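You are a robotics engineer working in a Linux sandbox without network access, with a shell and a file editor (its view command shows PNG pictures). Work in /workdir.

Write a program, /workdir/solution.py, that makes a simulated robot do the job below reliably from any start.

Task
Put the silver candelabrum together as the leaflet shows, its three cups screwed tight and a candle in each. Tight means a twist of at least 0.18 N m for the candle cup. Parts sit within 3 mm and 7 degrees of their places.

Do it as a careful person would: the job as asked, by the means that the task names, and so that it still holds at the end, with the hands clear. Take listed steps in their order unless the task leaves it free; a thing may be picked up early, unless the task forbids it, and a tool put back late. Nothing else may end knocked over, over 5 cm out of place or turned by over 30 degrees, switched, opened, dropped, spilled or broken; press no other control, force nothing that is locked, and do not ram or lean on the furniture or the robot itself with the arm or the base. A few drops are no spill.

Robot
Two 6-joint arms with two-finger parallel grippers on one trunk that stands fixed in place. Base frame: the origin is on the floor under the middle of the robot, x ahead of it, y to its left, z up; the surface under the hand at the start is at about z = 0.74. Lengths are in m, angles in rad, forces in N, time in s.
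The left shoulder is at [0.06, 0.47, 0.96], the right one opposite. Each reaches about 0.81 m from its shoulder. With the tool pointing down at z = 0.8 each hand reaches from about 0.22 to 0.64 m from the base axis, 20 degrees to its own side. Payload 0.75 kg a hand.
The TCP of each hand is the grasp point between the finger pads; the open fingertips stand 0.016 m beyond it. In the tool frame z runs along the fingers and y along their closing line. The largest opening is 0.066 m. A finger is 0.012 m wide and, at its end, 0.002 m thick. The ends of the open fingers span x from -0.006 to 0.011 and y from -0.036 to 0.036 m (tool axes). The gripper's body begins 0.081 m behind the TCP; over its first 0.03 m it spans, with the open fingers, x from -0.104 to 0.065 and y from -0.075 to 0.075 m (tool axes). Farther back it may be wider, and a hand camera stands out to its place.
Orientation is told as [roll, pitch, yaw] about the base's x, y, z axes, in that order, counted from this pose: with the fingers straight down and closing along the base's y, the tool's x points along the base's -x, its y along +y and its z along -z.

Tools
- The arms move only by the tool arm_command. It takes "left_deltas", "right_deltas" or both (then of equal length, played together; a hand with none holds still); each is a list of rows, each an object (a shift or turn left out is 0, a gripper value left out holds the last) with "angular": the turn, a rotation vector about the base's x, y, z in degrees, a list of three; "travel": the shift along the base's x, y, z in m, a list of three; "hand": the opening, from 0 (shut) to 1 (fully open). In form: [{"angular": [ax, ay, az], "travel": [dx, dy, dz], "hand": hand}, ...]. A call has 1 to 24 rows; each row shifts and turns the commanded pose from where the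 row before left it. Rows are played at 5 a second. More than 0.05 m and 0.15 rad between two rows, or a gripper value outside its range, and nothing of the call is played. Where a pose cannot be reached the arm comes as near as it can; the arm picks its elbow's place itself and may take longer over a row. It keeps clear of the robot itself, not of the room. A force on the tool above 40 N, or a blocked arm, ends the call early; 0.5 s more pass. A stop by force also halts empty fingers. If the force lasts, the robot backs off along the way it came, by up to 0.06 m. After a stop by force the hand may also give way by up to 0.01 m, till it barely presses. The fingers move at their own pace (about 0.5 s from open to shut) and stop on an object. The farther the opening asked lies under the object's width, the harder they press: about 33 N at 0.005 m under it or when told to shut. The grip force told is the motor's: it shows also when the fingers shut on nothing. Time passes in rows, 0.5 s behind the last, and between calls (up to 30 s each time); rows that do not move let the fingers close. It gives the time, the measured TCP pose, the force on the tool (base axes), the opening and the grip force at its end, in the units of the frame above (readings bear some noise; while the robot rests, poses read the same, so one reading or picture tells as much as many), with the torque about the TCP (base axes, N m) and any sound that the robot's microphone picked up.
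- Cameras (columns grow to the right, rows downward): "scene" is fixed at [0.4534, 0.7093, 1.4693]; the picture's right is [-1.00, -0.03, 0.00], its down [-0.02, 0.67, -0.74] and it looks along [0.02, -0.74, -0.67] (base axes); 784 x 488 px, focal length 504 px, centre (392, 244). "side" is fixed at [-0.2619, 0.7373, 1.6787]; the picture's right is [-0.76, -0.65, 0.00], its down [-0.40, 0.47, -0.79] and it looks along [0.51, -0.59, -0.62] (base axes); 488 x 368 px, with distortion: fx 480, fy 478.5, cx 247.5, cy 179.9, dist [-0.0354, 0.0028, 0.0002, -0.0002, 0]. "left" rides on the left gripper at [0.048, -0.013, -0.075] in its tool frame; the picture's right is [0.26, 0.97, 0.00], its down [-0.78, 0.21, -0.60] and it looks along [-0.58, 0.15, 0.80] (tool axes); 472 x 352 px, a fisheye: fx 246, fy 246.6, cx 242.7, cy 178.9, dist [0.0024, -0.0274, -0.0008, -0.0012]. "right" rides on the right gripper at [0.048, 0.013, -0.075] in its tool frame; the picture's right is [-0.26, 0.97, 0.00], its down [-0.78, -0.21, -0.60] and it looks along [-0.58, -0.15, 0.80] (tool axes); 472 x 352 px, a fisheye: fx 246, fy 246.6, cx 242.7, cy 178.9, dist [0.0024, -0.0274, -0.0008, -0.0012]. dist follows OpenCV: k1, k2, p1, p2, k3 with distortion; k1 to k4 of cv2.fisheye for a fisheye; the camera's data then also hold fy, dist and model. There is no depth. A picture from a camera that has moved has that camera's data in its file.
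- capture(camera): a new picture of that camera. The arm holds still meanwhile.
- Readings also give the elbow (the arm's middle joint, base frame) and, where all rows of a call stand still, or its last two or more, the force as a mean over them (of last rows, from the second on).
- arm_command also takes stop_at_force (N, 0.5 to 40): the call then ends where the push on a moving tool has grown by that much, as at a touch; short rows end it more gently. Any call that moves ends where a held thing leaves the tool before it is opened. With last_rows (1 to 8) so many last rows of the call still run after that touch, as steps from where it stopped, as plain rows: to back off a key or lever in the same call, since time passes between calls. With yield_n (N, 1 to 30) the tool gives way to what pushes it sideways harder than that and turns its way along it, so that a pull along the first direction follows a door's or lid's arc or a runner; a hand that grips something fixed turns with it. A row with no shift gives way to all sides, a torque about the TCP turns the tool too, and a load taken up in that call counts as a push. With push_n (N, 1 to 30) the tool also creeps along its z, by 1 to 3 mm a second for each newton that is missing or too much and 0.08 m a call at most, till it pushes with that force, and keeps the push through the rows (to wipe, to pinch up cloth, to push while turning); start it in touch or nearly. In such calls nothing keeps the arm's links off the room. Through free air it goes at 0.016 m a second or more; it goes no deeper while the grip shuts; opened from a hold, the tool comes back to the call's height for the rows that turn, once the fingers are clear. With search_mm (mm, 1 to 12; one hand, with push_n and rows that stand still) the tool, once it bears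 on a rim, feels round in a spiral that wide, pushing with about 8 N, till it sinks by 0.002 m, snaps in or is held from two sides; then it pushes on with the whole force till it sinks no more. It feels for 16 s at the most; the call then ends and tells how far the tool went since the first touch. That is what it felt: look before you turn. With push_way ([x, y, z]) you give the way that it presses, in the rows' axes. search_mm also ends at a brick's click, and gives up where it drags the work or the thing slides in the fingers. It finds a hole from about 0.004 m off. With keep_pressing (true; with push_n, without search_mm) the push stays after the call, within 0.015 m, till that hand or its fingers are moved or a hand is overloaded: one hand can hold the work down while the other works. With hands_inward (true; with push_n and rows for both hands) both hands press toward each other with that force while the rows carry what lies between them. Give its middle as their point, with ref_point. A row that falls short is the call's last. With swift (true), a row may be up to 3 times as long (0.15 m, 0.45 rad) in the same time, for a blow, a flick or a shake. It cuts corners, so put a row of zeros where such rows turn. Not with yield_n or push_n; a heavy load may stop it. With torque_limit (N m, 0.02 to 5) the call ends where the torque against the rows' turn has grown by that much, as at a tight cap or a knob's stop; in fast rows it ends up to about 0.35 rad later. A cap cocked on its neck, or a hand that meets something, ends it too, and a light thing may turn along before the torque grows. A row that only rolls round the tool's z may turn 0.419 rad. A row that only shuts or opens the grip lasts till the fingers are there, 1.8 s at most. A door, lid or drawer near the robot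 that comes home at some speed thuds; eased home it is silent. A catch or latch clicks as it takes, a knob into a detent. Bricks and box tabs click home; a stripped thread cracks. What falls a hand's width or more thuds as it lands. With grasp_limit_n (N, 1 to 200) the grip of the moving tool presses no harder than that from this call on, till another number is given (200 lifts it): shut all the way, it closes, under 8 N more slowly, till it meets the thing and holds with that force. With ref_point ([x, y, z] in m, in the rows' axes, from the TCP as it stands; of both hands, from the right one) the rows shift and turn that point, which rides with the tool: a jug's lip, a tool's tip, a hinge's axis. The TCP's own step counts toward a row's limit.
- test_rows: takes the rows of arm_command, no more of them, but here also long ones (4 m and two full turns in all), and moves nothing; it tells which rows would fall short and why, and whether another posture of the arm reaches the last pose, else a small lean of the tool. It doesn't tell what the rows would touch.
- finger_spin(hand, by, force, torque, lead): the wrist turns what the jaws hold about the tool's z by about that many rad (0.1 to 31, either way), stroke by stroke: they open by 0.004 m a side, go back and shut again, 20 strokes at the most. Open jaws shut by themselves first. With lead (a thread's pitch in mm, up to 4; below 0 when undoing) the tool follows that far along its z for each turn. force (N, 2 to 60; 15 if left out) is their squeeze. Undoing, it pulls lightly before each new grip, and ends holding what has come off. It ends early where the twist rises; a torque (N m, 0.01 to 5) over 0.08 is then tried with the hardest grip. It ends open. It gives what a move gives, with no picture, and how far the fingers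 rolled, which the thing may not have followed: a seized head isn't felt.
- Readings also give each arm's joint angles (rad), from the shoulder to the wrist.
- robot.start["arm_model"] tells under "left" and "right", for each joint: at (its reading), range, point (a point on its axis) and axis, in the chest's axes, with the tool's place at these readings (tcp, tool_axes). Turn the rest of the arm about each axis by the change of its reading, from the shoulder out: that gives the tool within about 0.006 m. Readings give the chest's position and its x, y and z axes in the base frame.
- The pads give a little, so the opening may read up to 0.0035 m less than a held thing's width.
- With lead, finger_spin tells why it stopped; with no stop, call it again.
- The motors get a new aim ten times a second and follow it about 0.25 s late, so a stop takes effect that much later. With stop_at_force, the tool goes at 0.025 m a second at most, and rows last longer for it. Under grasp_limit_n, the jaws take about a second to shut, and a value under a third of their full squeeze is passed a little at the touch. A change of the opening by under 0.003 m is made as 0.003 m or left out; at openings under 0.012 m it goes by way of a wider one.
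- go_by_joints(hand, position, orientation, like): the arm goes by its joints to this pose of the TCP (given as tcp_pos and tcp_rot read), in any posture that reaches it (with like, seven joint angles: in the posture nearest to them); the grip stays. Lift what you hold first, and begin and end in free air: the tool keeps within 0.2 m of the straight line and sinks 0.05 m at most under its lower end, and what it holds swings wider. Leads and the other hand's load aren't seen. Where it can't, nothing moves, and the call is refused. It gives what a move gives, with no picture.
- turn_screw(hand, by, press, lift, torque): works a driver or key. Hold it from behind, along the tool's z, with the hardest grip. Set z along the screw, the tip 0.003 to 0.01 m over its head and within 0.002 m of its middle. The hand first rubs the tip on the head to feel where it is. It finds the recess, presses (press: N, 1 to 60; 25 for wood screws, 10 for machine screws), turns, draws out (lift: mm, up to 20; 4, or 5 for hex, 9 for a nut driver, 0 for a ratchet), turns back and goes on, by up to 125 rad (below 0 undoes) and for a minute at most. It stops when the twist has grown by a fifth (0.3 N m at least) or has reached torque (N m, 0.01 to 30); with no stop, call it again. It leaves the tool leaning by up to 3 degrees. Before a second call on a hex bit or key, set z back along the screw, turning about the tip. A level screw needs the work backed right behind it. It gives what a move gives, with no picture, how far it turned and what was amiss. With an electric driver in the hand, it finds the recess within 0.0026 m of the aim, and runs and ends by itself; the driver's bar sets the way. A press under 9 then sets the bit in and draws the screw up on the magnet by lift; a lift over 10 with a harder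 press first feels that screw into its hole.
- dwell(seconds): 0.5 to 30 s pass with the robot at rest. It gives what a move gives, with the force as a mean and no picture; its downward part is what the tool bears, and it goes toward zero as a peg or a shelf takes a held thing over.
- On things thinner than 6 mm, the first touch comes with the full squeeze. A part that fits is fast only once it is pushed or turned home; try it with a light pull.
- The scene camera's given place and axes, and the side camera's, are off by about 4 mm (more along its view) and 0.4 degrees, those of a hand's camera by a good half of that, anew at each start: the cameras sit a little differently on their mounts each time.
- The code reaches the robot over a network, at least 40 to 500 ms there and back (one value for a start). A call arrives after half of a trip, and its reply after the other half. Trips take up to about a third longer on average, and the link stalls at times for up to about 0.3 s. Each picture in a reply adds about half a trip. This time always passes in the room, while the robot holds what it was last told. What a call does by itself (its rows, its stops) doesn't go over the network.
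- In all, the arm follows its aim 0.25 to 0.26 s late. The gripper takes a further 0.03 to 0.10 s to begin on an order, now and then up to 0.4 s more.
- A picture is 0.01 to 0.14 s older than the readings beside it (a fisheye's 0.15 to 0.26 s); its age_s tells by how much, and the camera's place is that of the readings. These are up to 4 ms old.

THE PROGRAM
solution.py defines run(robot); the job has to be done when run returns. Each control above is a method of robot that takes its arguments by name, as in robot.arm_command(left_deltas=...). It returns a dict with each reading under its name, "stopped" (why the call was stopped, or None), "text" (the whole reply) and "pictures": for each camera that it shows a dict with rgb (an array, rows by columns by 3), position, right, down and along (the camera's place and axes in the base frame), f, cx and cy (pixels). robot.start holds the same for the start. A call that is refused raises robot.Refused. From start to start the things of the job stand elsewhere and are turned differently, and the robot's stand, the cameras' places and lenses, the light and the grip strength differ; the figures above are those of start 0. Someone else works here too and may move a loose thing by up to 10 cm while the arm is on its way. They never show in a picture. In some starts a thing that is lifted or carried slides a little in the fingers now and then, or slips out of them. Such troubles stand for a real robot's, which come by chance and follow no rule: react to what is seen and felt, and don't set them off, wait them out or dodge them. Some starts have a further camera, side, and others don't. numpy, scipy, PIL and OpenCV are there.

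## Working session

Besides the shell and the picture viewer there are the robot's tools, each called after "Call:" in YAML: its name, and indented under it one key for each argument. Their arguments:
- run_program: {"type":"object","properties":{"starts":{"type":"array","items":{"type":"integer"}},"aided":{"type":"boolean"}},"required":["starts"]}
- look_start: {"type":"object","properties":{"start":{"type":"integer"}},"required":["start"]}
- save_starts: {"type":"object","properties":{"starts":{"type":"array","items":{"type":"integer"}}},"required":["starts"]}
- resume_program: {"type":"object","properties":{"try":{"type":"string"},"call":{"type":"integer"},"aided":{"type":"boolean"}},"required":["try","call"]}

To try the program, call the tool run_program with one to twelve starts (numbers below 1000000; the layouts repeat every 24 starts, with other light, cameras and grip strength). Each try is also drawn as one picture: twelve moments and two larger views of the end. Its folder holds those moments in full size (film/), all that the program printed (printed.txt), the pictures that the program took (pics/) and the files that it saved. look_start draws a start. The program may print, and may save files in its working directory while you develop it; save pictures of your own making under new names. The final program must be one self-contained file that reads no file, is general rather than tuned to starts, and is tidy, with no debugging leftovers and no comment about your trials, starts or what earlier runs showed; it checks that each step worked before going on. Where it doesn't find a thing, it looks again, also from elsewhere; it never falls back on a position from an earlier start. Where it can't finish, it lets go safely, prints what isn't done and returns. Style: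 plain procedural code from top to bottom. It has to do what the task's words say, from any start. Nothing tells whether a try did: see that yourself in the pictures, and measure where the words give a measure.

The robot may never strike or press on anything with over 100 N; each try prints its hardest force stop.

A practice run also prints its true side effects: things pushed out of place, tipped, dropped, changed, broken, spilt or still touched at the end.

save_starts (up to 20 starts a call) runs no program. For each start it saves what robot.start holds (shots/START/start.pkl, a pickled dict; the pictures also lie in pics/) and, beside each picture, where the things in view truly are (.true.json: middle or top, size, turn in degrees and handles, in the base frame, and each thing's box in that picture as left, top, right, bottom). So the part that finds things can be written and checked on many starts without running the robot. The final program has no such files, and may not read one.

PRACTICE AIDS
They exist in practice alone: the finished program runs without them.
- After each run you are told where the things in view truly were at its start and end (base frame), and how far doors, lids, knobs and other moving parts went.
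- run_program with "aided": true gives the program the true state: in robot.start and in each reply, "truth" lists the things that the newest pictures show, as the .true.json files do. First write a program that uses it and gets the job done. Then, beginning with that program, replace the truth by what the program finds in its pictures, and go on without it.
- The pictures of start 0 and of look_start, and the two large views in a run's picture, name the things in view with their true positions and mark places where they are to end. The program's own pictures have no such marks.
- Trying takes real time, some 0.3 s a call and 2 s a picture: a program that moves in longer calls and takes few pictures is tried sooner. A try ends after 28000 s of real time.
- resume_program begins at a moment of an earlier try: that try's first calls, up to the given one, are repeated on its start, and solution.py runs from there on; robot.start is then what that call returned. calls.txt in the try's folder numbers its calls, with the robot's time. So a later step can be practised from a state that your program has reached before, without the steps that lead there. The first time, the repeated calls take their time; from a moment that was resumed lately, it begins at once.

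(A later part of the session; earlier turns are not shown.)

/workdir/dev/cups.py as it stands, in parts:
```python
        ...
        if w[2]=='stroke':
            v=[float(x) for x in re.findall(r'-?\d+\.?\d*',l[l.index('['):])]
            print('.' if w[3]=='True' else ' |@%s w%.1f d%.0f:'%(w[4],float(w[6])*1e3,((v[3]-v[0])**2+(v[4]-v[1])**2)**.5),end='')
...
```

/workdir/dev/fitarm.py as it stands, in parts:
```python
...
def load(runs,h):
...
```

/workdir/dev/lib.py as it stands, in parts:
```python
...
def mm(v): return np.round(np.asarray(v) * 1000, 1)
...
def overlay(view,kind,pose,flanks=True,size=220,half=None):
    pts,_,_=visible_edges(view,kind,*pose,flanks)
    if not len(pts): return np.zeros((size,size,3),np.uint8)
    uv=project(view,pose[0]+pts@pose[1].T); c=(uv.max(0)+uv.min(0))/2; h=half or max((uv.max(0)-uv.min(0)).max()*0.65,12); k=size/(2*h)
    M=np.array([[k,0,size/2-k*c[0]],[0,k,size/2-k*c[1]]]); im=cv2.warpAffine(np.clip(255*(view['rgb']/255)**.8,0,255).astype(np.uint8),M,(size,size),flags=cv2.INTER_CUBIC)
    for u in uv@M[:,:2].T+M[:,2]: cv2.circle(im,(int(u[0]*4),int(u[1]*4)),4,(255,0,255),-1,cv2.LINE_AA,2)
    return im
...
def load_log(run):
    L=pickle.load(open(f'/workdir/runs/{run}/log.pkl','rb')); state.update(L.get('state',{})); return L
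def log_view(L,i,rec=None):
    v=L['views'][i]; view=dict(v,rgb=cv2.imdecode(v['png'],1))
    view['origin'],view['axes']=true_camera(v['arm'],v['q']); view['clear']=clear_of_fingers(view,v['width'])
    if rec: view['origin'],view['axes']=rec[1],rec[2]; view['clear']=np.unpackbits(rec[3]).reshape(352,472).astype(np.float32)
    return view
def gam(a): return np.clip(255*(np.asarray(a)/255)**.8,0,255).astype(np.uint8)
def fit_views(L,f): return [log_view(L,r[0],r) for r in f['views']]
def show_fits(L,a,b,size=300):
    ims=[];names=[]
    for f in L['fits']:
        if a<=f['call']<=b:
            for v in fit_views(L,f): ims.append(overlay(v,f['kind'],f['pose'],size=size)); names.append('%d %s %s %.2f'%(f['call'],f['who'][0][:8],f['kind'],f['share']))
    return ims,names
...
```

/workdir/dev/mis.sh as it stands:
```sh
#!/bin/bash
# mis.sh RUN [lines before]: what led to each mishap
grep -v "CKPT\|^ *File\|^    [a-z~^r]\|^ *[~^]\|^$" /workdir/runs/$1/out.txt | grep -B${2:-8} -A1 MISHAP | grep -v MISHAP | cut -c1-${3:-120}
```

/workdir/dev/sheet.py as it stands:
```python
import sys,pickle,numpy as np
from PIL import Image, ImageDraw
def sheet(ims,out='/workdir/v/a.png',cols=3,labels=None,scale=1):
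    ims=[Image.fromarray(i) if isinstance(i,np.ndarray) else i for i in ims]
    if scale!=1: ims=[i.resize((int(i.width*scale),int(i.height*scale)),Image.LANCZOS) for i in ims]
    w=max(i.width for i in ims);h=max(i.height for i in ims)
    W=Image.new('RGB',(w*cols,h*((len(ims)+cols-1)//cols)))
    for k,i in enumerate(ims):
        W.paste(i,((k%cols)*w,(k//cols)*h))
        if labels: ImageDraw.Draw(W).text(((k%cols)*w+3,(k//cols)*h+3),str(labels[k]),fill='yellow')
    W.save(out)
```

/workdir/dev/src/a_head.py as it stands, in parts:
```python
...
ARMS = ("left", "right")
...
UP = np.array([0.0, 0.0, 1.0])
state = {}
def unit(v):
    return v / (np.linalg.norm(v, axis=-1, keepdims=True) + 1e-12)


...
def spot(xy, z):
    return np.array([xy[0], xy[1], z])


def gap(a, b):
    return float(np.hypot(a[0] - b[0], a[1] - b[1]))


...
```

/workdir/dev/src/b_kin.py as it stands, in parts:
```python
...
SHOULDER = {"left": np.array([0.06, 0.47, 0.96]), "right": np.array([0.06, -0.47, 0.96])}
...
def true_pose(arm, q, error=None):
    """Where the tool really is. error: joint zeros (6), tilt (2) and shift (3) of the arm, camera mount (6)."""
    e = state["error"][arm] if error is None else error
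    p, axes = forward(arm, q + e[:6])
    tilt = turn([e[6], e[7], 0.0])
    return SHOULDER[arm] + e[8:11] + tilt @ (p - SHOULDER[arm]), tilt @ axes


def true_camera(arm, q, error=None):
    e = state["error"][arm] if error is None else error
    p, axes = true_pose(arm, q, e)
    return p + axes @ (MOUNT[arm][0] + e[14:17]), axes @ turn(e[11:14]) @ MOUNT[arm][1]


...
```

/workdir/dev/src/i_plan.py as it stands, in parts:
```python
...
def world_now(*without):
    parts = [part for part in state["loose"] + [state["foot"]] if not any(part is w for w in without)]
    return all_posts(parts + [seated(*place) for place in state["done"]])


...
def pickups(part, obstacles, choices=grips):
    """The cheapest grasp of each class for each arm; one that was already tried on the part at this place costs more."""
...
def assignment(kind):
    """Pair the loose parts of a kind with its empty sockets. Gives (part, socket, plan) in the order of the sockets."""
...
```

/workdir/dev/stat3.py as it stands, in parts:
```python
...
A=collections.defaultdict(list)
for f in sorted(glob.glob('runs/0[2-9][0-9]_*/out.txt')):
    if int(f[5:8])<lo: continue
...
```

```bash
cd /workdir; bash dev/mis.sh 031_start70 14 | cut -c1-130; grep found runs/031_start70/out.txt | tail -1
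```

```text
 279.0  123    hold [-2.2 -0.1 -1.6] 3.3 0.67
 284.2  126    down [ 0.6 -0.6  0.4]
 289.2  129 take branch [506.8 103.3 753.5] left ('faces', -90, 0, 90) 1.5
 303.0  133    there [-1.6  0.3 -0. ] 0.33
 312.1  140    down [ 0.1 -1.4  1.4]
 313.4  141    gripped 0.0179 22.0
 316.6  142 set down branch [550.  420.  752.5]
 321.6  144    hold [0.1 0.  0.1] -0.1 0.28
 326.4  147    down [-0.2 -0.  -0.3]
 331.0  150 take foot [429.4 191.  740. ] left ('rod', 55, 17) 1.2
 336.5  152    there [-0.2 -2.   0. ] 0.57
 342.6  155    down [ 0.4  0.3 -0.7]
 343.9  156    gripped 0.0034 21.9
 352.4  158 left 17 {} stopped in row 10 (left hand): the held thing left the tool; the commanded pose is now the measur
RuntimeError: stopped in row 10 (left hand): the held thing left the tool; the commanded pose is now the measured one
 491.4  232 found [('cup', [484.6, -291.9], 1.0, 0.84), ('riser', [510.8, 489.6], 1.0, 0.84), ('knop', [457.8, 355.0], 1
 491.4  232 site [360. -80. 740.] 315.0 right
 491.4  232 take foot [388.   17.7 740. ] right ('rod', 45, 7) 0.9
 517.0  234    there [-0.8  1.3 -0. ] 0.35
 524.2  238    down [-0.2  0.4  0.8]
 525.5  239    gripped 0.0045 22.2
 542.4  247    slid to [358.5 -82.2 740. ] [ 1.3 -2.6  0. ] 0.48
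 542.4  247 take pan [ 358.3 -198.8  739.8] right ('full', 20) 0.6
 553.1  250    there [-10.1   7.4  -0. ] 0.07
RuntimeError: the pan isn't where it was
--
1891.6  978 take cup [ 509.5 -421.1  740.1] right ('full', 0) 0.2
1900.4  981    there [ 0.5 -0.2 -0.1] 0.76
1906.4  985    down [ 0.5  0.1 -1.1]
1908.3  986    gripped 0.0322 21.9
1925.4  994    hold [ 0.4  0.3 -0.2] 0.8 0.46
1925.4  994    sight (-3, 3) pan [-0.2  0.2 -0.5] 0.45
1934.3 1001    down [ 0.1 -0.  -0.4]
1937.1 1003    rim [ 0.4 -0.3 -0.8]
1944.2 1009    feel 0.0 [-0.2 -0.8 -2.9]
1952.8 1011    started [ 0.2 -0.1 -1.5] 0.03 0.0316
1967.7 1018    stroke True 2.82 0.03 0.0325 [-0.2 -0.4  1.3] [-1.1 -0.7  0.8]
1982.8 1025    stroke True 2.81 -0.02 0.0316 [ 0.2 -0.4 -0.4] [-0.2 -0.  -0.8]
1995.9 1032    stroke True 2.8 0.03 0.0319 [ 0.3 -0.3 -0.2] [-1.  -0.8 -0.4]
2010.0 1038    stroke True 2.8 0.1 0.0311 [1.  1.3 1. ] [0.1 1.6 0.5]
RuntimeError: the cup isn't on its thread
--
2815.9 1473 take cup [ 398.6 -270.9  740. ] right ('full', 45) 2.3
2821.6 1475    there [ 1.  -0.2  0. ] 0.62
2826.4 1478    down [-0.2  0.3 -0.1]
2827.7 1479    gripped 0.0325 22.5
2829.9 1480 set down cup [ 420. -300.  740.]
2831.2 1482    hold [-0.4  0.2 -0.5] -0.3 0.43
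2836.4 1485    down [ 0.4 -0.3  0.3]
2841.1 1488 take cup [ 421.  -300.1  740. ] right ('full', 45) 2.3
2845.5 1490    there [-0.1  0.3  0.1] 0.63
2850.5 1493    down [ 0.2 -0.6  0.7]
2851.9 1494    gripped 0.0325 21.9
2854.0 1495 set down cup [ 400. -270.  740.]
2855.6 1497    hold [-0.4  0.2 -0.5] -0.3 0.43
2860.5 1500    down [-0.9 -0.1 -0.7]
RuntimeError: a cup is missing or out of reach
--
3613.0 1883 take cup [ 400.1 -269.9  740. ] right ('full', 20) 4.2
3618.1 1885    there [ 0.3 -0.3 -0.1] 0.39
3623.1 1888    down [-0.4  0.7 -0.3]
3624.5 1889    gripped 0.0322 22.2
3626.6 1890 set down cup [ 420. -300.  740.]
3627.9 1892    hold [-1.1  0.1 -0.1] -1.0 0.4
3632.9 1895    down [ 0.2 -0.7  0.4]
3637.5 1898 take cup [ 421.  -299.7  740. ] right ('full', 20) 4.2
3642.1 1900    there [ 0.6 -0.6 -0. ] 0.38
3649.2 1905    down [-0.3 -0.6 -1.7]
3650.5 1906    gripped 0.0322 22.0
3652.7 1907 set down cup [ 400. -270.  740.]
3654.2 1909    hold [-1.1  0.   0.4] -1.1 0.43
3659.1 1912    down [ 0.4  0.2 -0.1]
RuntimeError: a cup is missing or out of reach
3004.5 1577 found [('candle', [522.5, -499.8], 1.0, 0.81), ('nozzle', [527.6, -91.9], 1.0, 0.81), ('candle', [748.4, -277.0], 1.0, 0.83), ('cup', [402.1, -269.3], 1.0, 0.68), ('nozzle', [619.3, -60.4], 1.0, 0.7), ('candle', [521.8, -39.6], 1.0, 0.71), ('nozzle', [618.2, 20.8], 1.0, 0.68), ('foot', [357.2, -55.6], 1.0, 0.45)]
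```

```bash
cd /workdir; grep -v "CKPT\|snug" runs/031_start70/out.txt | awk '$2>=640 && $2<=850' | cut -c1-125; cat > dev/tr.py <<'EOF'
import pickle,sys
L=pickle.load(open(f'/workdir/runs/{sys.argv[1]}/log.pkl','rb')); a,b=map(int,sys.argv[2:4]); last={}
for v in L['views']:
    if a<=v['call']<=b:
        row=[]
        for t in v.get('truth') or []:
            n=t['name'].split()[-1]
            if n in sys.argv[4:] and (t['centre'][2]>0.8 or n=='branch'):
                s='%s(%.0f,%.0f,%.1f)%.0f'%(n,*[1e3*c for c in t['centre']],t['yaw'])+(' tilt%.0f'%t['tilt'] if t.get('tilt',0)>2 else '')
                k=(n,round(t['centre'][1]*20) if n!='foot' and n!='branch' else 0)
                if last.get(k)!=s: row.append(s); last[k]=s
        if row: print(v['call'],*row)
EOF
python dev/tr.py 031_start70 500 1250 foot branch cup
```

```text
1316.1  642    down [-0.   0.1  0.3]
1320.2  645    rim [-0.3  0.6 -2.9]
1327.5  651    feel 0.0 [-0.6  0.3 -3.6]
1336.2  653    started [-0.3  0.3 -2.2] 0.07 0.0314
1349.2  659    stroke True 2.81 0.02 0.0328 [-0.5 -0.3  2.5] [0.3 1.5 2. ]
1363.4  666    stroke True 2.8 0.03 0.0316 [-0.9  0.6  0.4] [ 0.3  1.3 -5. ]
1378.8  673    stroke True 2.79 0.05 0.0319 [-0.7 -0.   0.6] [0.5 1.3 0.4]
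1393.9  682    stroke True 2.8 0.08 0.0325 [-0.2  0.9 -0.2] [ 0.6  1.5 -2.3]
1409.2  689    stroke True 2.79 0.08 0.0319 [-0.3  0.5  3. ] [0.6 0.8 2.9]
1415.0  693    between [-0.8 -0.1  0.1] 0.31
1434.0  699 right 23 {'torque_limit': 0.09} stopped in row 23 (right hand): the torque grew by the amount asked; the commande
1434.0  699    stroke False 2.64 -0.18 0.0316 [-0.4  0.  -2.1] [ 0.6  1.4 -6.5]
1449.5  708    between [-1.9  3.9  0. ] 0.35
1457.3  714    stroke False -2.78 0.0 0.0319 [ 0.1  0.4 -0.6] [ 0.2  0.5 -0.7]
1471.5  729    between [-0.1  0.2 -0.1] 0.33
1476.4  733    stroke False -2.79 -0.06 0.0322 [-0.1  0.3 -0.3] [ 0.6  0.7 -0.9]
1509.4  765    seated [-2.2  6.7 -0.2] 0.65
1518.4  771    pans [0.56 0.25 0.1 ]
1518.4  771    heading [ -27.4 -102.4] 0.46
1518.4  771 reach for cup 0 right
1529.2  777    cup [ 0.1 -0.  -0. ] 0.54
1534.4  780    down [-0.5 -0.1 -0.6]
1539.1  783 right 16 {'torque_limit': 0.25} stopped in row 5 (right hand): the torque grew by the amount asked; the commanded
1539.1  783    turned [-102.  135.   29.] -0.2
1551.9  791    seated [-0.8 -3.6  0.5] 0.7
1557.8  795    pans [0.51 0.25 0.1 ]
1557.8  795    heading [-131. -107.] 0.41
1557.8  795 reach for cup 0 right
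1572.2  802    cup [ 0.1 -0.3  0.9] 0.59
1577.6  805    down [ 0.2 -0.1  0. ]
1581.5  808 right 15 {'torque_limit': 0.25} stopped in row 3 (right hand): the torque grew by the amount asked; the commanded
1581.5  808    turned [-107.  135.    9.] -0.34
1594.8  816    seated [-0.9 -1.6  0.4] 0.66
1600.7  820    pans [0.52 0.24 0.1 ]
1600.7  820    heading [-115.7 -114.7] 0.42
1600.7  820 reach for cup 0 right
1615.1  827    cup [-0.  -0.4  1.5] 0.56
1620.2  830    down [-0.4  0.1  0. ]
1624.2  833 right 14 {'torque_limit': 0.25} stopped in row 4 (right hand): the torque grew by the amount asked; the commanded
1624.2  833    turned [-115.  135.   17.] -0.32
1637.8  841    seated [-0.1 -0.6  0.4] 0.72
1643.7  845    pans [0.51 0.22 0.09]
1643.7  845    heading [-131.2 -123.2] 0.42
1643.7  845 take cup [ 421.3 -259.8  740. ] right ('full', 35) 0.2
1651.5  847    there [-1.   0.2 -0. ] 0.6
1656.5  850    down [-0.2  0.4 -0.8]
500 foot(358,-78,822.0)-2 branch(360,-76,941.0)151
513 branch(358,-78,856.0)153
594 branch(358,-78,856.0)153 tilt3
621 branch(359,-78,856.0)153
693 foot(359,-75,822.0)-6 branch(359,-74,856.0)149
708 foot(357,-71,822.0)9 branch(357,-71,856.0)-99
729 branch(356,-71,856.0)-99
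765 foot(357,-72,822.0)8 branch(356,-72,856.0)-102
789 foot(356,-75,822.0)4 branch(356,-75,856.0)-106
814 foot(355,-77,822.0)-4 branch(355,-77,856.0)-114
839 foot(355,-78,822.0)-13 branch(355,-77,856.0)-123
990 cup(280,-146,935.0)78
992 cup(281,-175,937.0)147
994 cup(275,-162,933.0)113
1054 foot(360,-47,822.0)-27 branch(360,-46,856.0)-137 cup(287,-115,892.0)8
1153 foot(360,-47,822.0)-26 branch(360,-47,856.0)-137 cup(287,-115,891.0)10
1166 foot(357,-48,822.0)-28 branch(357,-47,856.0)-138 cup(282,-114,890.0)87
1187 foot(357,-50,822.0)-35 branch(357,-49,856.0)-145 cup(275,-106,890.0)81
1212 cup(275,-107,890.0)81
1237 foot(356,-51,822.0)-41 branch(356,-50,856.0)-151 cup(269,-99,890.0)75
```

```bash
cd /workdir; grep -v "CKPT\|snug\|^ *File\|^    [a-z~^r]\|^ *[~^]" runs/031_start71/out.txt | awk '$2>=770 && $2<=835' | cut -c1-125; python dev/tr.py 031_start71 640 920 foot branch cup; grep -h between runs/031_*/out.txt | awk '{$1="";$3="";print}' | tr '\n' ';'; cat > /tmp/v5.py <<'EOF'
exec(open('/workdir/dev/lib.py').read())
ims=[];names=[]
for r in ('031_start71','031_start70','031_start66'):
  L=load_log(r)
  for f in L['fits']:
    if f['who'][0].startswith('cup_betw'):
        for v in fit_views(L,f): ims.append(overlay(v,f['kind'],f['pose'],flanks=False,size=260,half=110)); names.append('%s %d %.2f'%(r[-2:],f['call'],f['share']))
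sheet(ims[:12],labels=names[:12],cols=4)
EOF
python /tmp/v5.py
```

```text
1411.0  774    hold [-0.2  0.3  0.6] -0.3 0.52
1411.0  774    sight (-3, 3) pan [-0.1  0.3 -1. ] 0.52
1418.6  781    down [-0.  -0.5 -0.8]
1421.8  784    rim [-0.2 -0.8 -0.3]
1428.1  790    feel 0.0 [ 0.   0.1 -2.1]
1436.5  792    started [ 0.6  0.2 -2.2] 0.05 0.0317
1450.8  799    stroke True 2.79 0.04 0.0324 [ 0.9  0.5 -2.9] [ 2.6  4.  -2.7]
1462.4  805    stroke True 2.8 -0.02 0.0317 [ 0.4 -0.8  0.9] [-1.1 -2.8  0.6]
1476.7  815    stroke True 2.81 0.01 0.0317 [ 1.   1.1 -0.7] [ 2.3  1.8 -1.5]
1490.2  823    stroke True 2.8 0.01 0.0317 [-0.8 -0.1  0.7] [-0.1 -1.5  1. ]
1502.9  830    stroke True 2.81 0.01 0.0317 [-0.9 -0.8  0.2] [ 3.  -0.7  0.6]
1508.2  834    between [-8.1 -5.1 -0. ] 0.1
641 foot(363,-81,822.0)-61 branch(363,-81,856.0)-40 tilt3
653 branch(363,-81,856.0)-39
727 foot(363,-78,822.0)-64 branch(363,-78,856.0)-41
751 foot(365,-80,822.0)-69 branch(365,-80,856.0)-47
770 cup(326,0,940.0)128
772 cup(295,18,931.0)-163
774 cup(316,19,934.0)163
834 foot(404,-109,822.0)-70 branch(404,-109,856.0)-48 cup(338,-34,891.0)83
 538  [-1.8 1.4 0. ] 0.31; 555  [-0.7 2.4 -0.1] 0.37; 639  [ 0.6 -0.8 -0. ] 0.32; 726  [-0. 0.7 0.1] 0.39; 845  [-0.9 2.1 0.1] 0.35; 865  [-0. 2.4 -0.1] 0.32; 960  [-0.8 -0.9 -0.1] 0.33; 1039  [-1.3 -1.1 0.2] 0.41; 693  [-0.8 -0.1 0.1] 0.31; 708  [-1.9 3.9 0. ] 0.35; 729  [-0.1 0.2 -0.1] 0.33; 1153  [-0.9 -1.6 0.3] 0.47; 727  [-0.9 -0.5 0.1] 0.31; 834  [-8.1 -5.1 -0. ] 0.1; 926  [-0.3 -0.4 -0.1] 0.36; 944  [-0.9 -0.5 0.1] 0.39; 1038  [-0.1 0.3 -0. ] 0.35; 762  [-0.1 0.8 0.1] 0.45; 867  [-0.6 1.9 0.2] 0.41; 955  [-3.1 -3.8 0.2] 0.37;
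```

View /workdir/v/a.png

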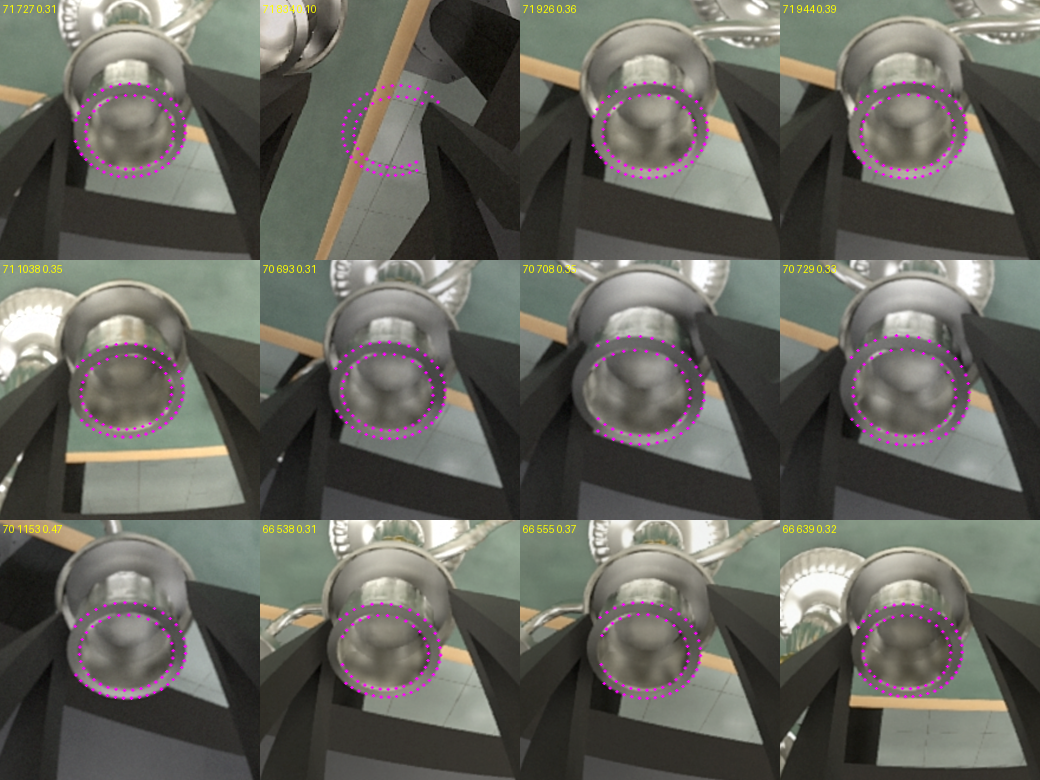

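```bash
cd /workdir; bash dev/mis.sh 031_start67 9 150; echo; grep -v "CKPT\|^ *File\|^    [a-z~^r]\|^ *[~^]\|^$" runs/031_start71/out.txt | grep -B16 "branch isn't to be" | cut -c1-120;  grep -v "CKPT\|^ *File\|^    [a-z~^r]\|^ *[~^]\|^$" runs/031_start99/out.txt | grep -B32 "branch won't" | cut -c1-120; bash dev/mis.sh 031_start99 5 | head -7; grep "site\|heading" runs/031_start69/out.txt | head
```

```text
 499.1  192    gripped 0.032 23.0
 501.5  193 set down cup [ 450. -450.  740.]
 513.0  196    hold [-0.5  0.4  0.2] -0.5 0.51
 521.5  201    down [-0.9 -0.3 -0.6]
 526.9  204 take foot [513.8  38.7 740. ] left ('rod', 55, 23) 1.0
 540.9  208    there [ 1.8  0.5 -0. ] 0.53
 548.9  212    down [ 0.2  0.4 -1.9]
 550.5  213    gripped 0.004 23.3
 572.1  221 left 18 {} stopped in row 12 (left hand): the force on the tool passed its limit at 40 N (the readings are from after the stop); the comma
RuntimeError: stopped in row 12 (left hand): the force on the tool passed its limit at 40 N (the readings are from after the stop); the commanded pose

 757.5  403    seated [ 0.4  0.7 -0.3] 0.67
 759.4  404 take branch [470.5 404.9 753.4] left ('faces', -90, 20, 90) 0.9
 764.6  406    there [-0.5 -0.6 -0.2] 0.35
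 768.5  409    down [0.1 0.1 0.9]
 769.7  410    gripped 0.0176 32.9
 788.0  418    hold [-1.6 -0.1 -0.7] 0.1 0.34
 788.0  418    sight (-2, 2) rod [ 1.4 -0.7 -0.2] 0.6
 796.1  426    down [ 0.3 -0.   1. ]
 798.5  427    feel 0.0 [-0.5  0.  -2.9]
 802.1  428    feel 0.0016 [-0.6 -0.1 -7.1]
 803.5  429    feel 0.0 [ 0.6 -0.9 -4.6]
 807.1  430    feel 0.0016 [-0.8 -0.4 -9.9]
 808.9  431    slid 43.3 25.4 [ 1.9 -2.3]
 810.7  432    slid 43.7 23.3 [ 1.5 -0.9]
 830.7  440    heading [-30. -28.] 0.16
 830.7  440 MISHAP Traceback (most recent call last):
RuntimeError: the branch isn't to be seen on its seat
 787.3  351    feel 0.0 [  0.5   0.4 -12.3]
 789.4  352    slid 42.2 41.3 [-0.1  0.2]
 791.5  353    slid 23.1 22.2 [-0.9 -0.5]
 793.6  354    slid 4.0 3.1 [-0.9 -0.1]
 794.6  355    slid 0.2 -0.0 [-0.2 -0.1]
 798.4  358    seated [ 0.3 -0.  -0. ] 0.54
 801.2  359 take branch [586.7 220.5 753.7] left ('faces', -90, -20, -90) 2.7
 812.5  362    there [ 1.8  1.  -0.2] 0.34
 823.0  370    down [ -1.4  -0.3 -13.1]
 824.5  371    gripped 0.0179 23.8
 842.7  379    hold [-3.3  0.2 -7.7] -1.9 0.36
 842.7  379    sight (-4, 1) rod [-0.9  1.3  0.4] 0.43
 854.4  387    down [-0.2 -0.2  1.3]
 857.1  388    feel 0.0 [-0.4  0.  -0.9]
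 861.0  389    feel 0.0016 [-1.1 -2.1 -2.1]
 864.9  390    feel 0.0027 [-2.5 -1.3 -4.2]
 868.7  391    feel 0.0038 [-2.2 -3.4 -2.1]
 879.4  398    hold [-0.1 -0.   0.2] 1.3 0.39
 879.4  398    sight (-3, 1) rod [ 0.2 -0.5 -2.7] 0.36
 891.8  407    down [-0.3 -0.2  5. ]
 894.9  408    feel 0.0 [-0.3 -0.3 -1.6]
 898.9  409    feel 0.0016 [-0.4 -1.3 -1.8]
 902.8  410    feel 0.0027 [-1.5 -2.7 -2.1]
 906.6  411    feel 0.0038 [-2.2 -3.6 -2.8]
 918.6  418    hold [ 0.   0.  -0.1] 0.3 0.39
 918.6  418    sight (-4, 1) rod [ 0.2  0.  -4. ] 0.38
 931.0  427    down [-0.2 -0.4  5.2]
 934.1  428    feel 0.0 [ 0.2 -2.  -1. ]
 938.2  429    feel 0.0016 [-0.7 -3.  -1.8]
 942.1  430    feel 0.0027 [-1.1 -4.6 -2.4]
 946.0  431    feel 0.0038 [-1.8 -3.8  4.6]
 947.9  432 MISHAP Traceback (most recent call last):
RuntimeError: the branch won't go on
 359.9  159 take collar [609.9  28.7 739.6] left ('full', 45) 2.7
 381.2  164    there [0.7 1.2 0.4] 0.91
 392.0  171    down [ 0.2 -0.1 -0.3]
 393.9  172    gripped 0.0347 24.0
 400.6  174 left 24 {} stopped in row 15 (left hand): the held thing left the tool; the commanded pose is now the measur
RuntimeError: stopped in row 15 (left hand): the held thing left the tool; the commanded pose is now the measured one
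--
 125.8   76 site [340. -50. 740.] 119.99999999999999 right
 559.6  284    heading [105.   98.4] 0.42
```

```bash
cd /workdir; cat > /tmp/v5.py <<'EOF'
exec(open('/workdir/dev/lib.py').read())
L=load_log('031_start99'); ims,names=show_fits(L,362,379,size=300)
L=load_log('031_start71'); a,b=show_fits(L,418,418,size=300)
L=load_log('031_start67'); c=[cv2.resize(gam(log_view(L,i)['rgb'])[:,60:412],(300,300)) for i,v in enumerate(L['views']) if 204<v['call']<=230][:2]
sheet(ims[:6]+a[:4]+c,labels=names[:6]+b[:4]+['67']*len(c),cols=4)
print([v['call'] for v in L['views'] if 204<v['call']<=230])
EOF
python /tmp/v5.py; sed -n 214,223p runs/031_start67/calls.txt | cut -c1-200; grep "site\|found" runs/031_start67/out.txt | head -4 | cut -c1-900
```

```text
[208, 220, 230]
214 556.3 s arm_command
215 558.7 s arm_command
216 559.9 s arm_command
217 561.5 s arm_command
218 564.9 s arm_command
219 568.1 s arm_command
220 568.6 s capture
221 572.1 s arm_command
222 573.3 s go_by_joints
223 574.5 s go_by_joints
 163.8   76 found [('cup', [560.8, -262.4], 1.0, 0.81), ('riser', [367.1, 58.5], 1.0, 0.81), ('knop', [229.1, 171.5], 1.0, 0.76), ('candle', [337.3, -254.1], 1.0, 0.79), ('candle', [242.0, -143.3], 1.0, 0.78), ('candle', [348.6, -118.1], 1.0, 0.74), ('collar', [240.0, 67.5], 1.0, 0.6), ('cup', [418.7, -153.4], 1.0, 0.67), ('stem', [366.6, -36.3], 1.0, 0.64), ('nozzle', [378.0, -332.5], 1.0, 0.69), ('cup', [287.0, -70.8], 1.0, 0.53), ('nozzle', [270.7, -207.7], 1.0, 0.69), ('pan', [226.6, -388.0], 1.0, 0.5), ('pan', [216.2, -301.5], 1.0, 0.41), ('pan', [359.2, -499.1], 1.0, 0.39), ('branch', [354.8, 328.1], 0.02, 0.39), ('foot', [513.7, 38.5], 1.0, 0.58)]
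 340.5  144 found [('collar', [240.0, 67.6], 1.0, 0.83), ('knop', [229.1, 171.2], 1.0, 0.83), ('riser', [367.1, 58.6], 1.0, 0.83), ('cup', [560.8, -262.4], 1.0, 0.74), ('candle', [241.8, -142.3], 1.0, 0.79), ('candle', [337.1, -254.0], 1.0, 0.78), ('candle', [348.6, -118.1], 1.0, 0.75), ('stem', [366.7, -36.4], 1.0, 0.66), ('nozzle', [378.2, -332.3], 1.0, 0.76), ('cup', [286.9, -70.9], 1.0, 0.62), ('cup', [418.9, -153.5], 1.0, 0.64), ('pan', [226.2, -388.1], 1.0, 0.45), ('nozzle', [270.6, -207.7], 1.0, 0.61), ('pan', [216.4, -302.0], 1.0, 0.36), ('branch', [354.5, 327.8], -0.0, 0.38), ('pan', [359.0, -499.2], 1.0, 0.37), ('nozzle', [546.0, -413.5], 1.0, 0.8), ('foot', [513.8, 38.7], 1.0, 0.57)]
 340.5  144 site [350. -80. 740.] 135.0 right
 734.1  296 found [('knop', [228.9, 171.5], 1.0, 0.75), ('riser', [368.9, 60.7], 1.0, 0.79), ('cup', [450.5, -449.5], 1.0, 0.72), ('stem', [521.3, 459.4], 1.0, 0.62), ('candle', [489.2, -539.8], 1.0, 0.77), ('cup', [560.8, -262.8], 1.0, 0.74), ('collar', [240.2, 67.8], 1.0, 0.64), ('candle', [337.3, -254.2], 1.0, 0.77), ('cup', [418.8, -153.2], 1.0, 0.68), ('candle', [242.1, -143.5], 1.0, 0.69), ('nozzle', [378.0, -332.7], 1.0, 0.66), ('nozzle', [270.6, -208.3], 1.0, 0.66), ('pan', [226.9, -387.9], 1.0, 0.49), ('pan', [216.0, -301.1], 1.0, 0.39), ('pan', [358.8, -499.1], 1.0, 0.41), ('branch', [354.2, 328.1], -0.01, 0.4), ('foot', [364.5, -13.2], 1.0, 0.57)]
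```

View /workdir/v/a.png

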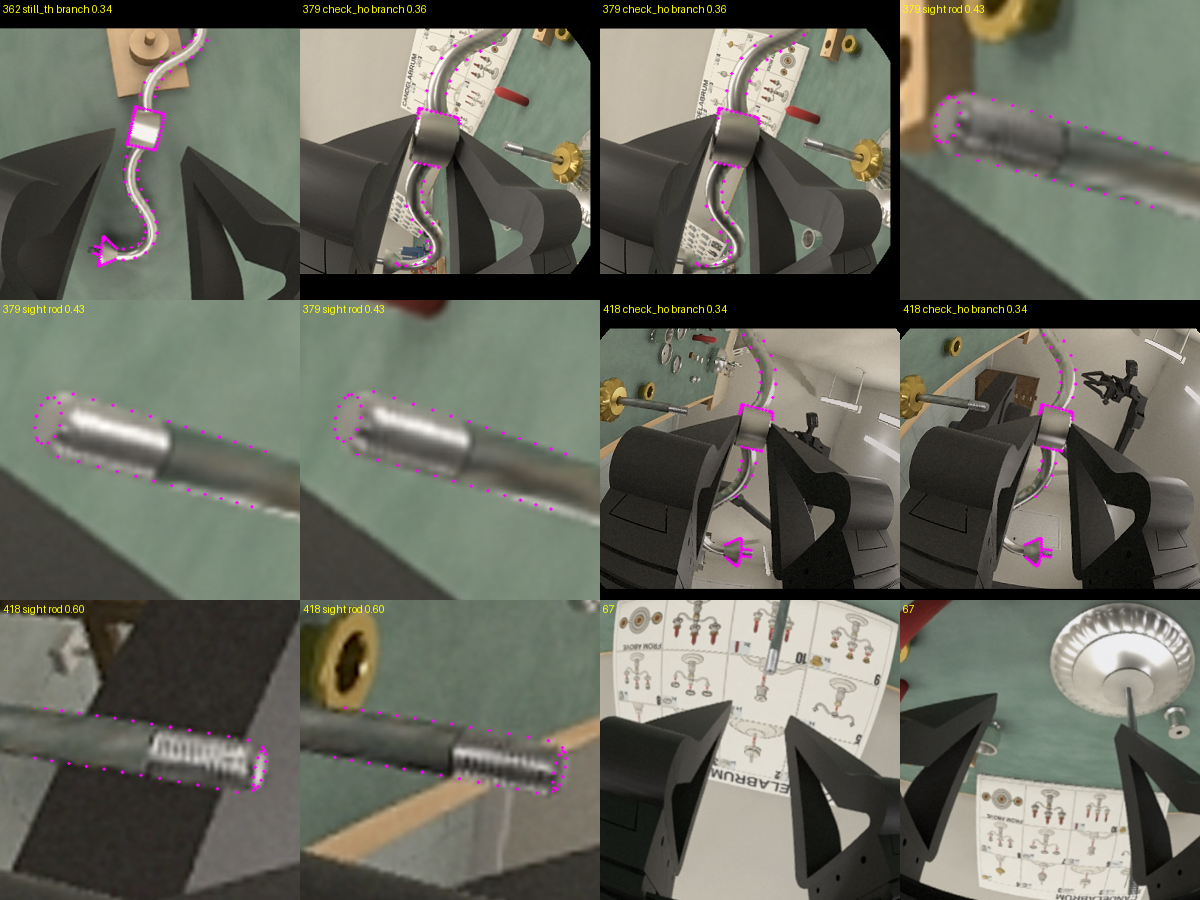

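```bash
cd /workdir; cat > dev/stat4.py <<'EOF'
exec(open('/workdir/dev/lib.py').read())
import re
for f in sorted(glob.glob('runs/0[2-9][0-9]_*/out.txt')):
    if int(f[5:8])<int(sys.argv[1]): continue
    lines=[l for l in open(f) if l.strip() and l.split()[0][0].isdigit()]; L=None
    for i,l in enumerate(lines):
        w=l.split()
        if w[2]=='sight' and [x for x in lines[:i] if ' take ' in x][-1].split()[3]=='branch':
            take=[x for x in lines[:i] if ' take ' in x][-1]
            if L is None: L=load_log(f.split('/')[1])
            v=[v for v in L['views'] if v['call']<=int(w[1])][-1]; p,axes=true_pose(v['arm'],v['q']); o,_=true_camera(v['arm'],v['q'])
            los=unit(spot(p+axes@[0.003,0,0.0205]-o,0)); R=np.c_[los,np.cross(UP,los)][:2]
            out=[]; last=None
            for x in lines[i+1:]:
                u=x.split()
                if u[2] in('feel','slid'):
                    nums=[float(n) for n in re.findall(r'-?\d+\.?\d*',x[x.index('['):])]
                    if u[2]=='feel': last=np.array(nums[:2]); out.append('%.1f'%nums[2])
                    else: out.append('b%.0f'%(float(u[3])-float(u[4]))); fin=last+nums
                elif u[2]!='down': break
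            print(f[6:8],f.split('start')[1][:2],re.search(r"\(.*\)",take).group().replace(' ',''),'hold',lines[i-1].split('hold')[1].strip(),'|',' '.join(w[3:5]),l[l.index('['):].strip(),'|',*out,'| los,lat',(last@R).round(1), 'q',v['q'].round(1)[[2,4]])
EOF
python dev/stat4.py 24 | sed 's/  */ /g'
```

```text
24 37 ('faces',-90,20,90) hold [-1.2 0.2 -0.8] 0.1 0.33 | (-2, 2) [-0.3 0.8 -0.3] 0.51 | -7.0 b1 b3 | los,lat [-0.3 0.6] q [1.5 1.1]
25 30 ('flanks',-160,30) hold [1.5 0. 2.5] 6.6 0.15 | (-3, 3) [ 0.6 -0.3 -0.3] 0.34 | -3.6 b5 b8 b13 b15 | los,lat [ 0.9 -2.7] q [1.1 0.9]
25 30 ('faces',-90,-20,90) hold [-1.2 0.1 -0.4] -0.4 0.14 | (-3, 3) [-0.7 0.1 0.5] 0.31 | -6.3 b6 | los,lat [0.8 1.3] q [2. 1.3]
25 50 ('faces',-90,20,90) hold [-0.1 0.6 2.3] 0.0 0.28 | (-1, 4) [-0.1 -1.4 0.7] 0.53 | -9.6 b-1 b1 | los,lat [-0.2 -0.6] q [1.2 1.3]
26 49 ('faces',-90,0,-90) hold [-0.5 0.2 -0.5] 0.2 0.39 | (-4, 1) [-1.1 -0.6 -0.9] 0.4 | -9.4 b-1 | los,lat [0. 0.1] q [1.3 1.4]
26 52 ('faces',-90,20,90) hold [ 0.9 0.3 -0.5] -0.2 0.34 | (-1, 4) [-0.4 0.4 0.9] 0.55 | -7.1 b1 b-0 | los,lat [-0.7 0.4] q [1.3 1.3]
26 53 ('faces',-90,35,90) hold [-1.2 -0.2 -0.7] -0.7 0.27 | (-2, 3) [-0.5 0.7 0.8] 0.56 | -2.6 -12.8 b-1 b-0 | los,lat [-2.3 0.4] q [1.6 1.1]
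29 56 ('faces',-90,20,90) hold [-0.8 0.5 -1.1] -0.6 0.28 | (-1, 4) [-1.3 0.5 0.7] 0.51 | -3.2 -9.1 b14 b9 b13 | los,lat [-0.5 0.5] q [1.3 1.3]
29 58 ('faces',-90,20,90) hold [-0. 0.2 -0.6] 0.2 0.32 | (-1, 4) [-0.7 -0. 0.4] 0.58 | -6.8 b2 b3 | los,lat [0.1 0.1] q [1.3 1.3]
29 59 ('faces',-90,20,90) hold [-2.8 0. 0.7] 0.3 0.36 | (-1, 4) [0.4 0.1 0.6] 0.56 | -8.0 b1 b2 | los,lat [ 0.3 -0.6] q [1.3 1.3]
29 60 ('faces',-90,20,90) hold [-0.1 0.2 -0. ] 1.2 0.27 | (-2, 2) [ 0.1 -0.2 -0.6] 0.52 | -0.6 -11.9 b2 b1 | los,lat [-1.6 -0.6] q [1.4 1.1]
29 62 ('faces',-90,0,-90) hold [-2.3 0. -1. ] 1.1 0.31 | (-4, 1) [ 0.1 0.3 -0.5] 0.34 | -3.0 -6.5 b7 | los,lat [-0. -0.5] q [1.2 1.4]
29 62 ('faces',-90,-35,90) hold [0.1 0.5 0.8] -0.2 0.26 | (-2, 4) [-1.3 0.7 -0.4] 0.44 | -7.5 b1 b0 | los,lat [0.4 0.8] q [1.7 1.5]
30 63 ('faces',-90,0,90) hold [-0.7 0.3 -0.8] 0.2 0.38 | (0, 4) [-1.2 -0.1 0.4] 0.5 | -7.3 -13.7 b1 b1 | los,lat [ 0.3 -0.2] q [1. 1.4]
30 64 ('faces',-90,-35,-90) hold [ 1.1 0.3 -0.5] -1.1 0.31 | (-4, 1) [-0.4 -0.3 -0.6] 0.34 | -8.9 -12.9 b1 | los,lat [0.1 0.4] q [1.2 1.4]
30 68 ('faces',-90,20,90) hold [ 0.3 0.1 -1. ] -0.8 0.3 | (-1, 4) [-0.5 -0.2 0. ] 0.63 | -1.2 -10.9 -12.3 b4 b2 | los,lat [0.2 1.1] q [1.3 1.3]
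30 79 ('faces',-90,-35,-90) hold [-0.5 0. 0. ] -0.1 0.34 | (-3, 2) [-0. -0.1 -1.7] 0.45 | -7.3 -12.7 b-2 b-0 | los,lat [-0.5 0.6] q [1.6 1.2]
30 83 ('faces',-90,20,90) hold [ 0.2 -0. 1. ] 0.3 0.25 | (-2, 2) [ 0.4 -0.7 0.4] 0.34 | -1.8 -11.0 -11.2 b2 b3 | los,lat [-2. 1.9] q [1.6 1.1]
31 66 ('faces',-90,20,90) hold [-0.2 -0.2 0.3] 0.7 0.28 | (-1, 4) [ 0.7 -0.5 -1.1] 0.52 | -7.2 -10.5 b2 b1 | los,lat [-0.1 -0.1] q [1.2 1.4]
31 67 ('faces',-90,0,90) hold [-4.2 0.1 0.9] 0.7 0.3 | (-1, 4) [-0.5 -0.1 1.1] 0.52 | -1.6 -11.6 -11.6 b1 | los,lat [ 1. -0.6] q [1.2 1.4]
31 69 ('faces',-90,-20,-90) hold [-0.1 -0. -0.4] -0.8 0.26 | (-4, 2) [-0.7 0.7 -0.5] 0.25 | -8.1 -12.7 b-1 b-0 | los,lat [0.5 0.1] q [1.4 1.3]
31 70 ('faces',-90,0,90) hold [-0.1 0.2 -0.4] 0.4 0.33 | (-1, 4) [-0.3 0.4 1.2] 0.52 | -7.5 -10.7 b-0 b1 | los,lat [ 1.2 -0.2] q [1.1 1.4]
31 71 ('faces',-90,20,90) hold [-1.6 -0.1 -0.7] 0.1 0.34 | (-2, 2) [ 1.4 -0.7 -0.2] 0.6 | -2.9 -7.1 -4.6 -9.9 b18 b20 | los,lat [ 0.8 -0.4] q [1.5 1.2]
31 71 ('faces',-90,-35,90) hold [-0.1 -0.1 -0.4] -0.4 0.24 | (-3, 3) [0.5 0.1 0.1] 0.36 | -6.9 -12.4 b1 | los,lat [-0.2 -0.2] q [2.1 1.3]
31 99 ('faces',-90,-20,-90) hold [-3.3 0.2 -7.7] -1.9 0.36 | (-4, 1) [-0.9 1.3 0.4] 0.43 | -0.9 -2.1 -4.2 -2.1 | los,lat [-3.3 -2.4] q [1.3 1.3]
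31 99 ('faces',-90,-20,-90) hold [-0.1 -0. 0.2] 1.3 0.39 | (-3, 1) [ 0.2 -0.5 -2.7] 0.36 | -1.6 -1.8 -2.1 -2.8 | los,lat [-3.3 -2.7] q [1.3 1.2]
31 99 ('faces',-90,-20,-90) hold [ 0. 0. -0.1] 0.3 0.39 | (-4, 1) [ 0.2 0. -4. ] 0.38 | -1.0 -1.8 -2.4 4.6 | los,lat [-3. -2.9] q [1.3 1.2]
31 99 ('faces',-90,-20,90) hold [3.3 0.1 1.7] -3.7 0.32 | (-4, 1) [-2.2 2. 1.3] 0.37 | -0.6 -3.0 -7.5 -7.6 -12.0 b1 | los,lat [1. 0.] q [1.2 1.3]
```

```bash
cd /workdir; ls -l --time-style=+%H:%M runs/031_*/out.txt runs/030_*/out.txt | awk '{print $6,$7}'; tail -qn1 runs/031_*/out.txt; cat > /tmp/v7.py <<'EOF'
exec(open('/workdir/dev/lib.py').read())
L=load_log('031_start99')
for c in sorted(L['ckpt']):
    if c<520: print(c,L['ckpt'][c]['pull']['left'][:,1:3].ravel().round(3),L['ckpt'][c]['pull']['right'][:,1:3].ravel().round(3))
L=load_log('031_start69'); state['tried']=[]
print(mm(state['sockets']),np.degrees(state['heading']),[[round(gap(s,SHOULDER[a]),3) for a in ARMS] for s in state['sockets']])
for part,i,plan in assignment('cup'): print(mm(part['p']),i,plan['total'],[(k['arm'],k['grip'][0],round(k['cost'],1)) for k in pickups(part,world_now(part))][:5])
EOF
python /tmp/v7.py
```

```text
03:50 runs/030_start63/out.txt
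03:35 runs/030_start64/out.txt
03:41 runs/030_start68/out.txt
03:23 runs/030_start75/out.txt
03:46 runs/030_start79/out.txt
03:47 runs/030_start83/out.txt
04:40 runs/031_start66/out.txt
04:59 runs/031_start67/out.txt
04:28 runs/031_start69/out.txt
05:10 runs/031_start70/out.txt
04:50 runs/031_start71/out.txt
04:54 runs/031_start99/out.txt
1613.7  896 END 17 {0, 1, 2} cpu 115
2779.4 1227 END 17 {0, 1, 2} cpu 334
1266.8  675 END 8 set() cpu 213
3663.7 1915 END 10 {0, 1} cpu 325
2167.7 1229 END 17 {0, 1, 2} cpu 194
2372.3 1139 END 17 {0, 1, 2} cpu 147
76 [ 0.013  0.006 -0.014 -0.011] [ 0.02   0.    -0.008 -0.018]
92 [ 0.013  0.006 -0.014 -0.011] [ 0.018 -0.007 -0.013 -0.018]
109 [ 0.013  0.006 -0.014 -0.011] [ 0.016  0.002 -0.014 -0.02 ]
128 [ 0.013  0.006 -0.014 -0.011] [ 0.021 -0.009 -0.015 -0.019]
144 [ 0.013  0.006 -0.014 -0.011] [ 0.022 -0.005 -0.016 -0.025]
159 [ 0.013  0.006 -0.014 -0.011] [ 0.025 -0.011 -0.019 -0.017]
249 [ 0.014  0.006 -0.014 -0.011] [ 0.014  0.01  -0.01  -0.008]
279 [ 0.014  0.006 -0.014 -0.011] [ 0.017  0.004 -0.021 -0.009]
323 [ 0.019  0.006 -0.03  -0.003] [ 0.017  0.004 -0.014 -0.009]
359 [ 0.019  0.012 -0.022 -0.003] [ 0.017  0.006 -0.019 -0.011]
516 [ 0.021  0.008 -0.013 -0.008] [ 0.016  0.008 -0.01  -0.014]
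[[ 353.3  -44.2  740. ]
 [ 340.6   54.9  718. ]
 [ 366.1 -143.4  718. ]] 97.31688780603689 [[0.592, 0.517], [0.501, 0.595], [0.686, 0.448]]
[669.7 -39.4 740.3] 0 inf []
[444.5 133.7 739.7] 1 2.3515306636591142 [('left', ('full', 35), np.float64(0.2)), ('left', ('full', 20), np.float64(0.2)), ('left', ('full', 0), np.float64(0.2)), ('left', ('full', 45), np.float64(0.3)), ('left', ('tips', 45), np.float64(2.8))]
[ 568.9 -418.5  739.9] 2 2.2104912205306464 [('right', ('full', 35), np.float64(0.2)), ('right', ('full', 20), np.float64(0.2)), ('right', ('full', 0), np.float64(0.2)), ('right', ('full', 45), np.float64(0.3)), ('right', ('tips', 35), np.float64(2.6))]
```

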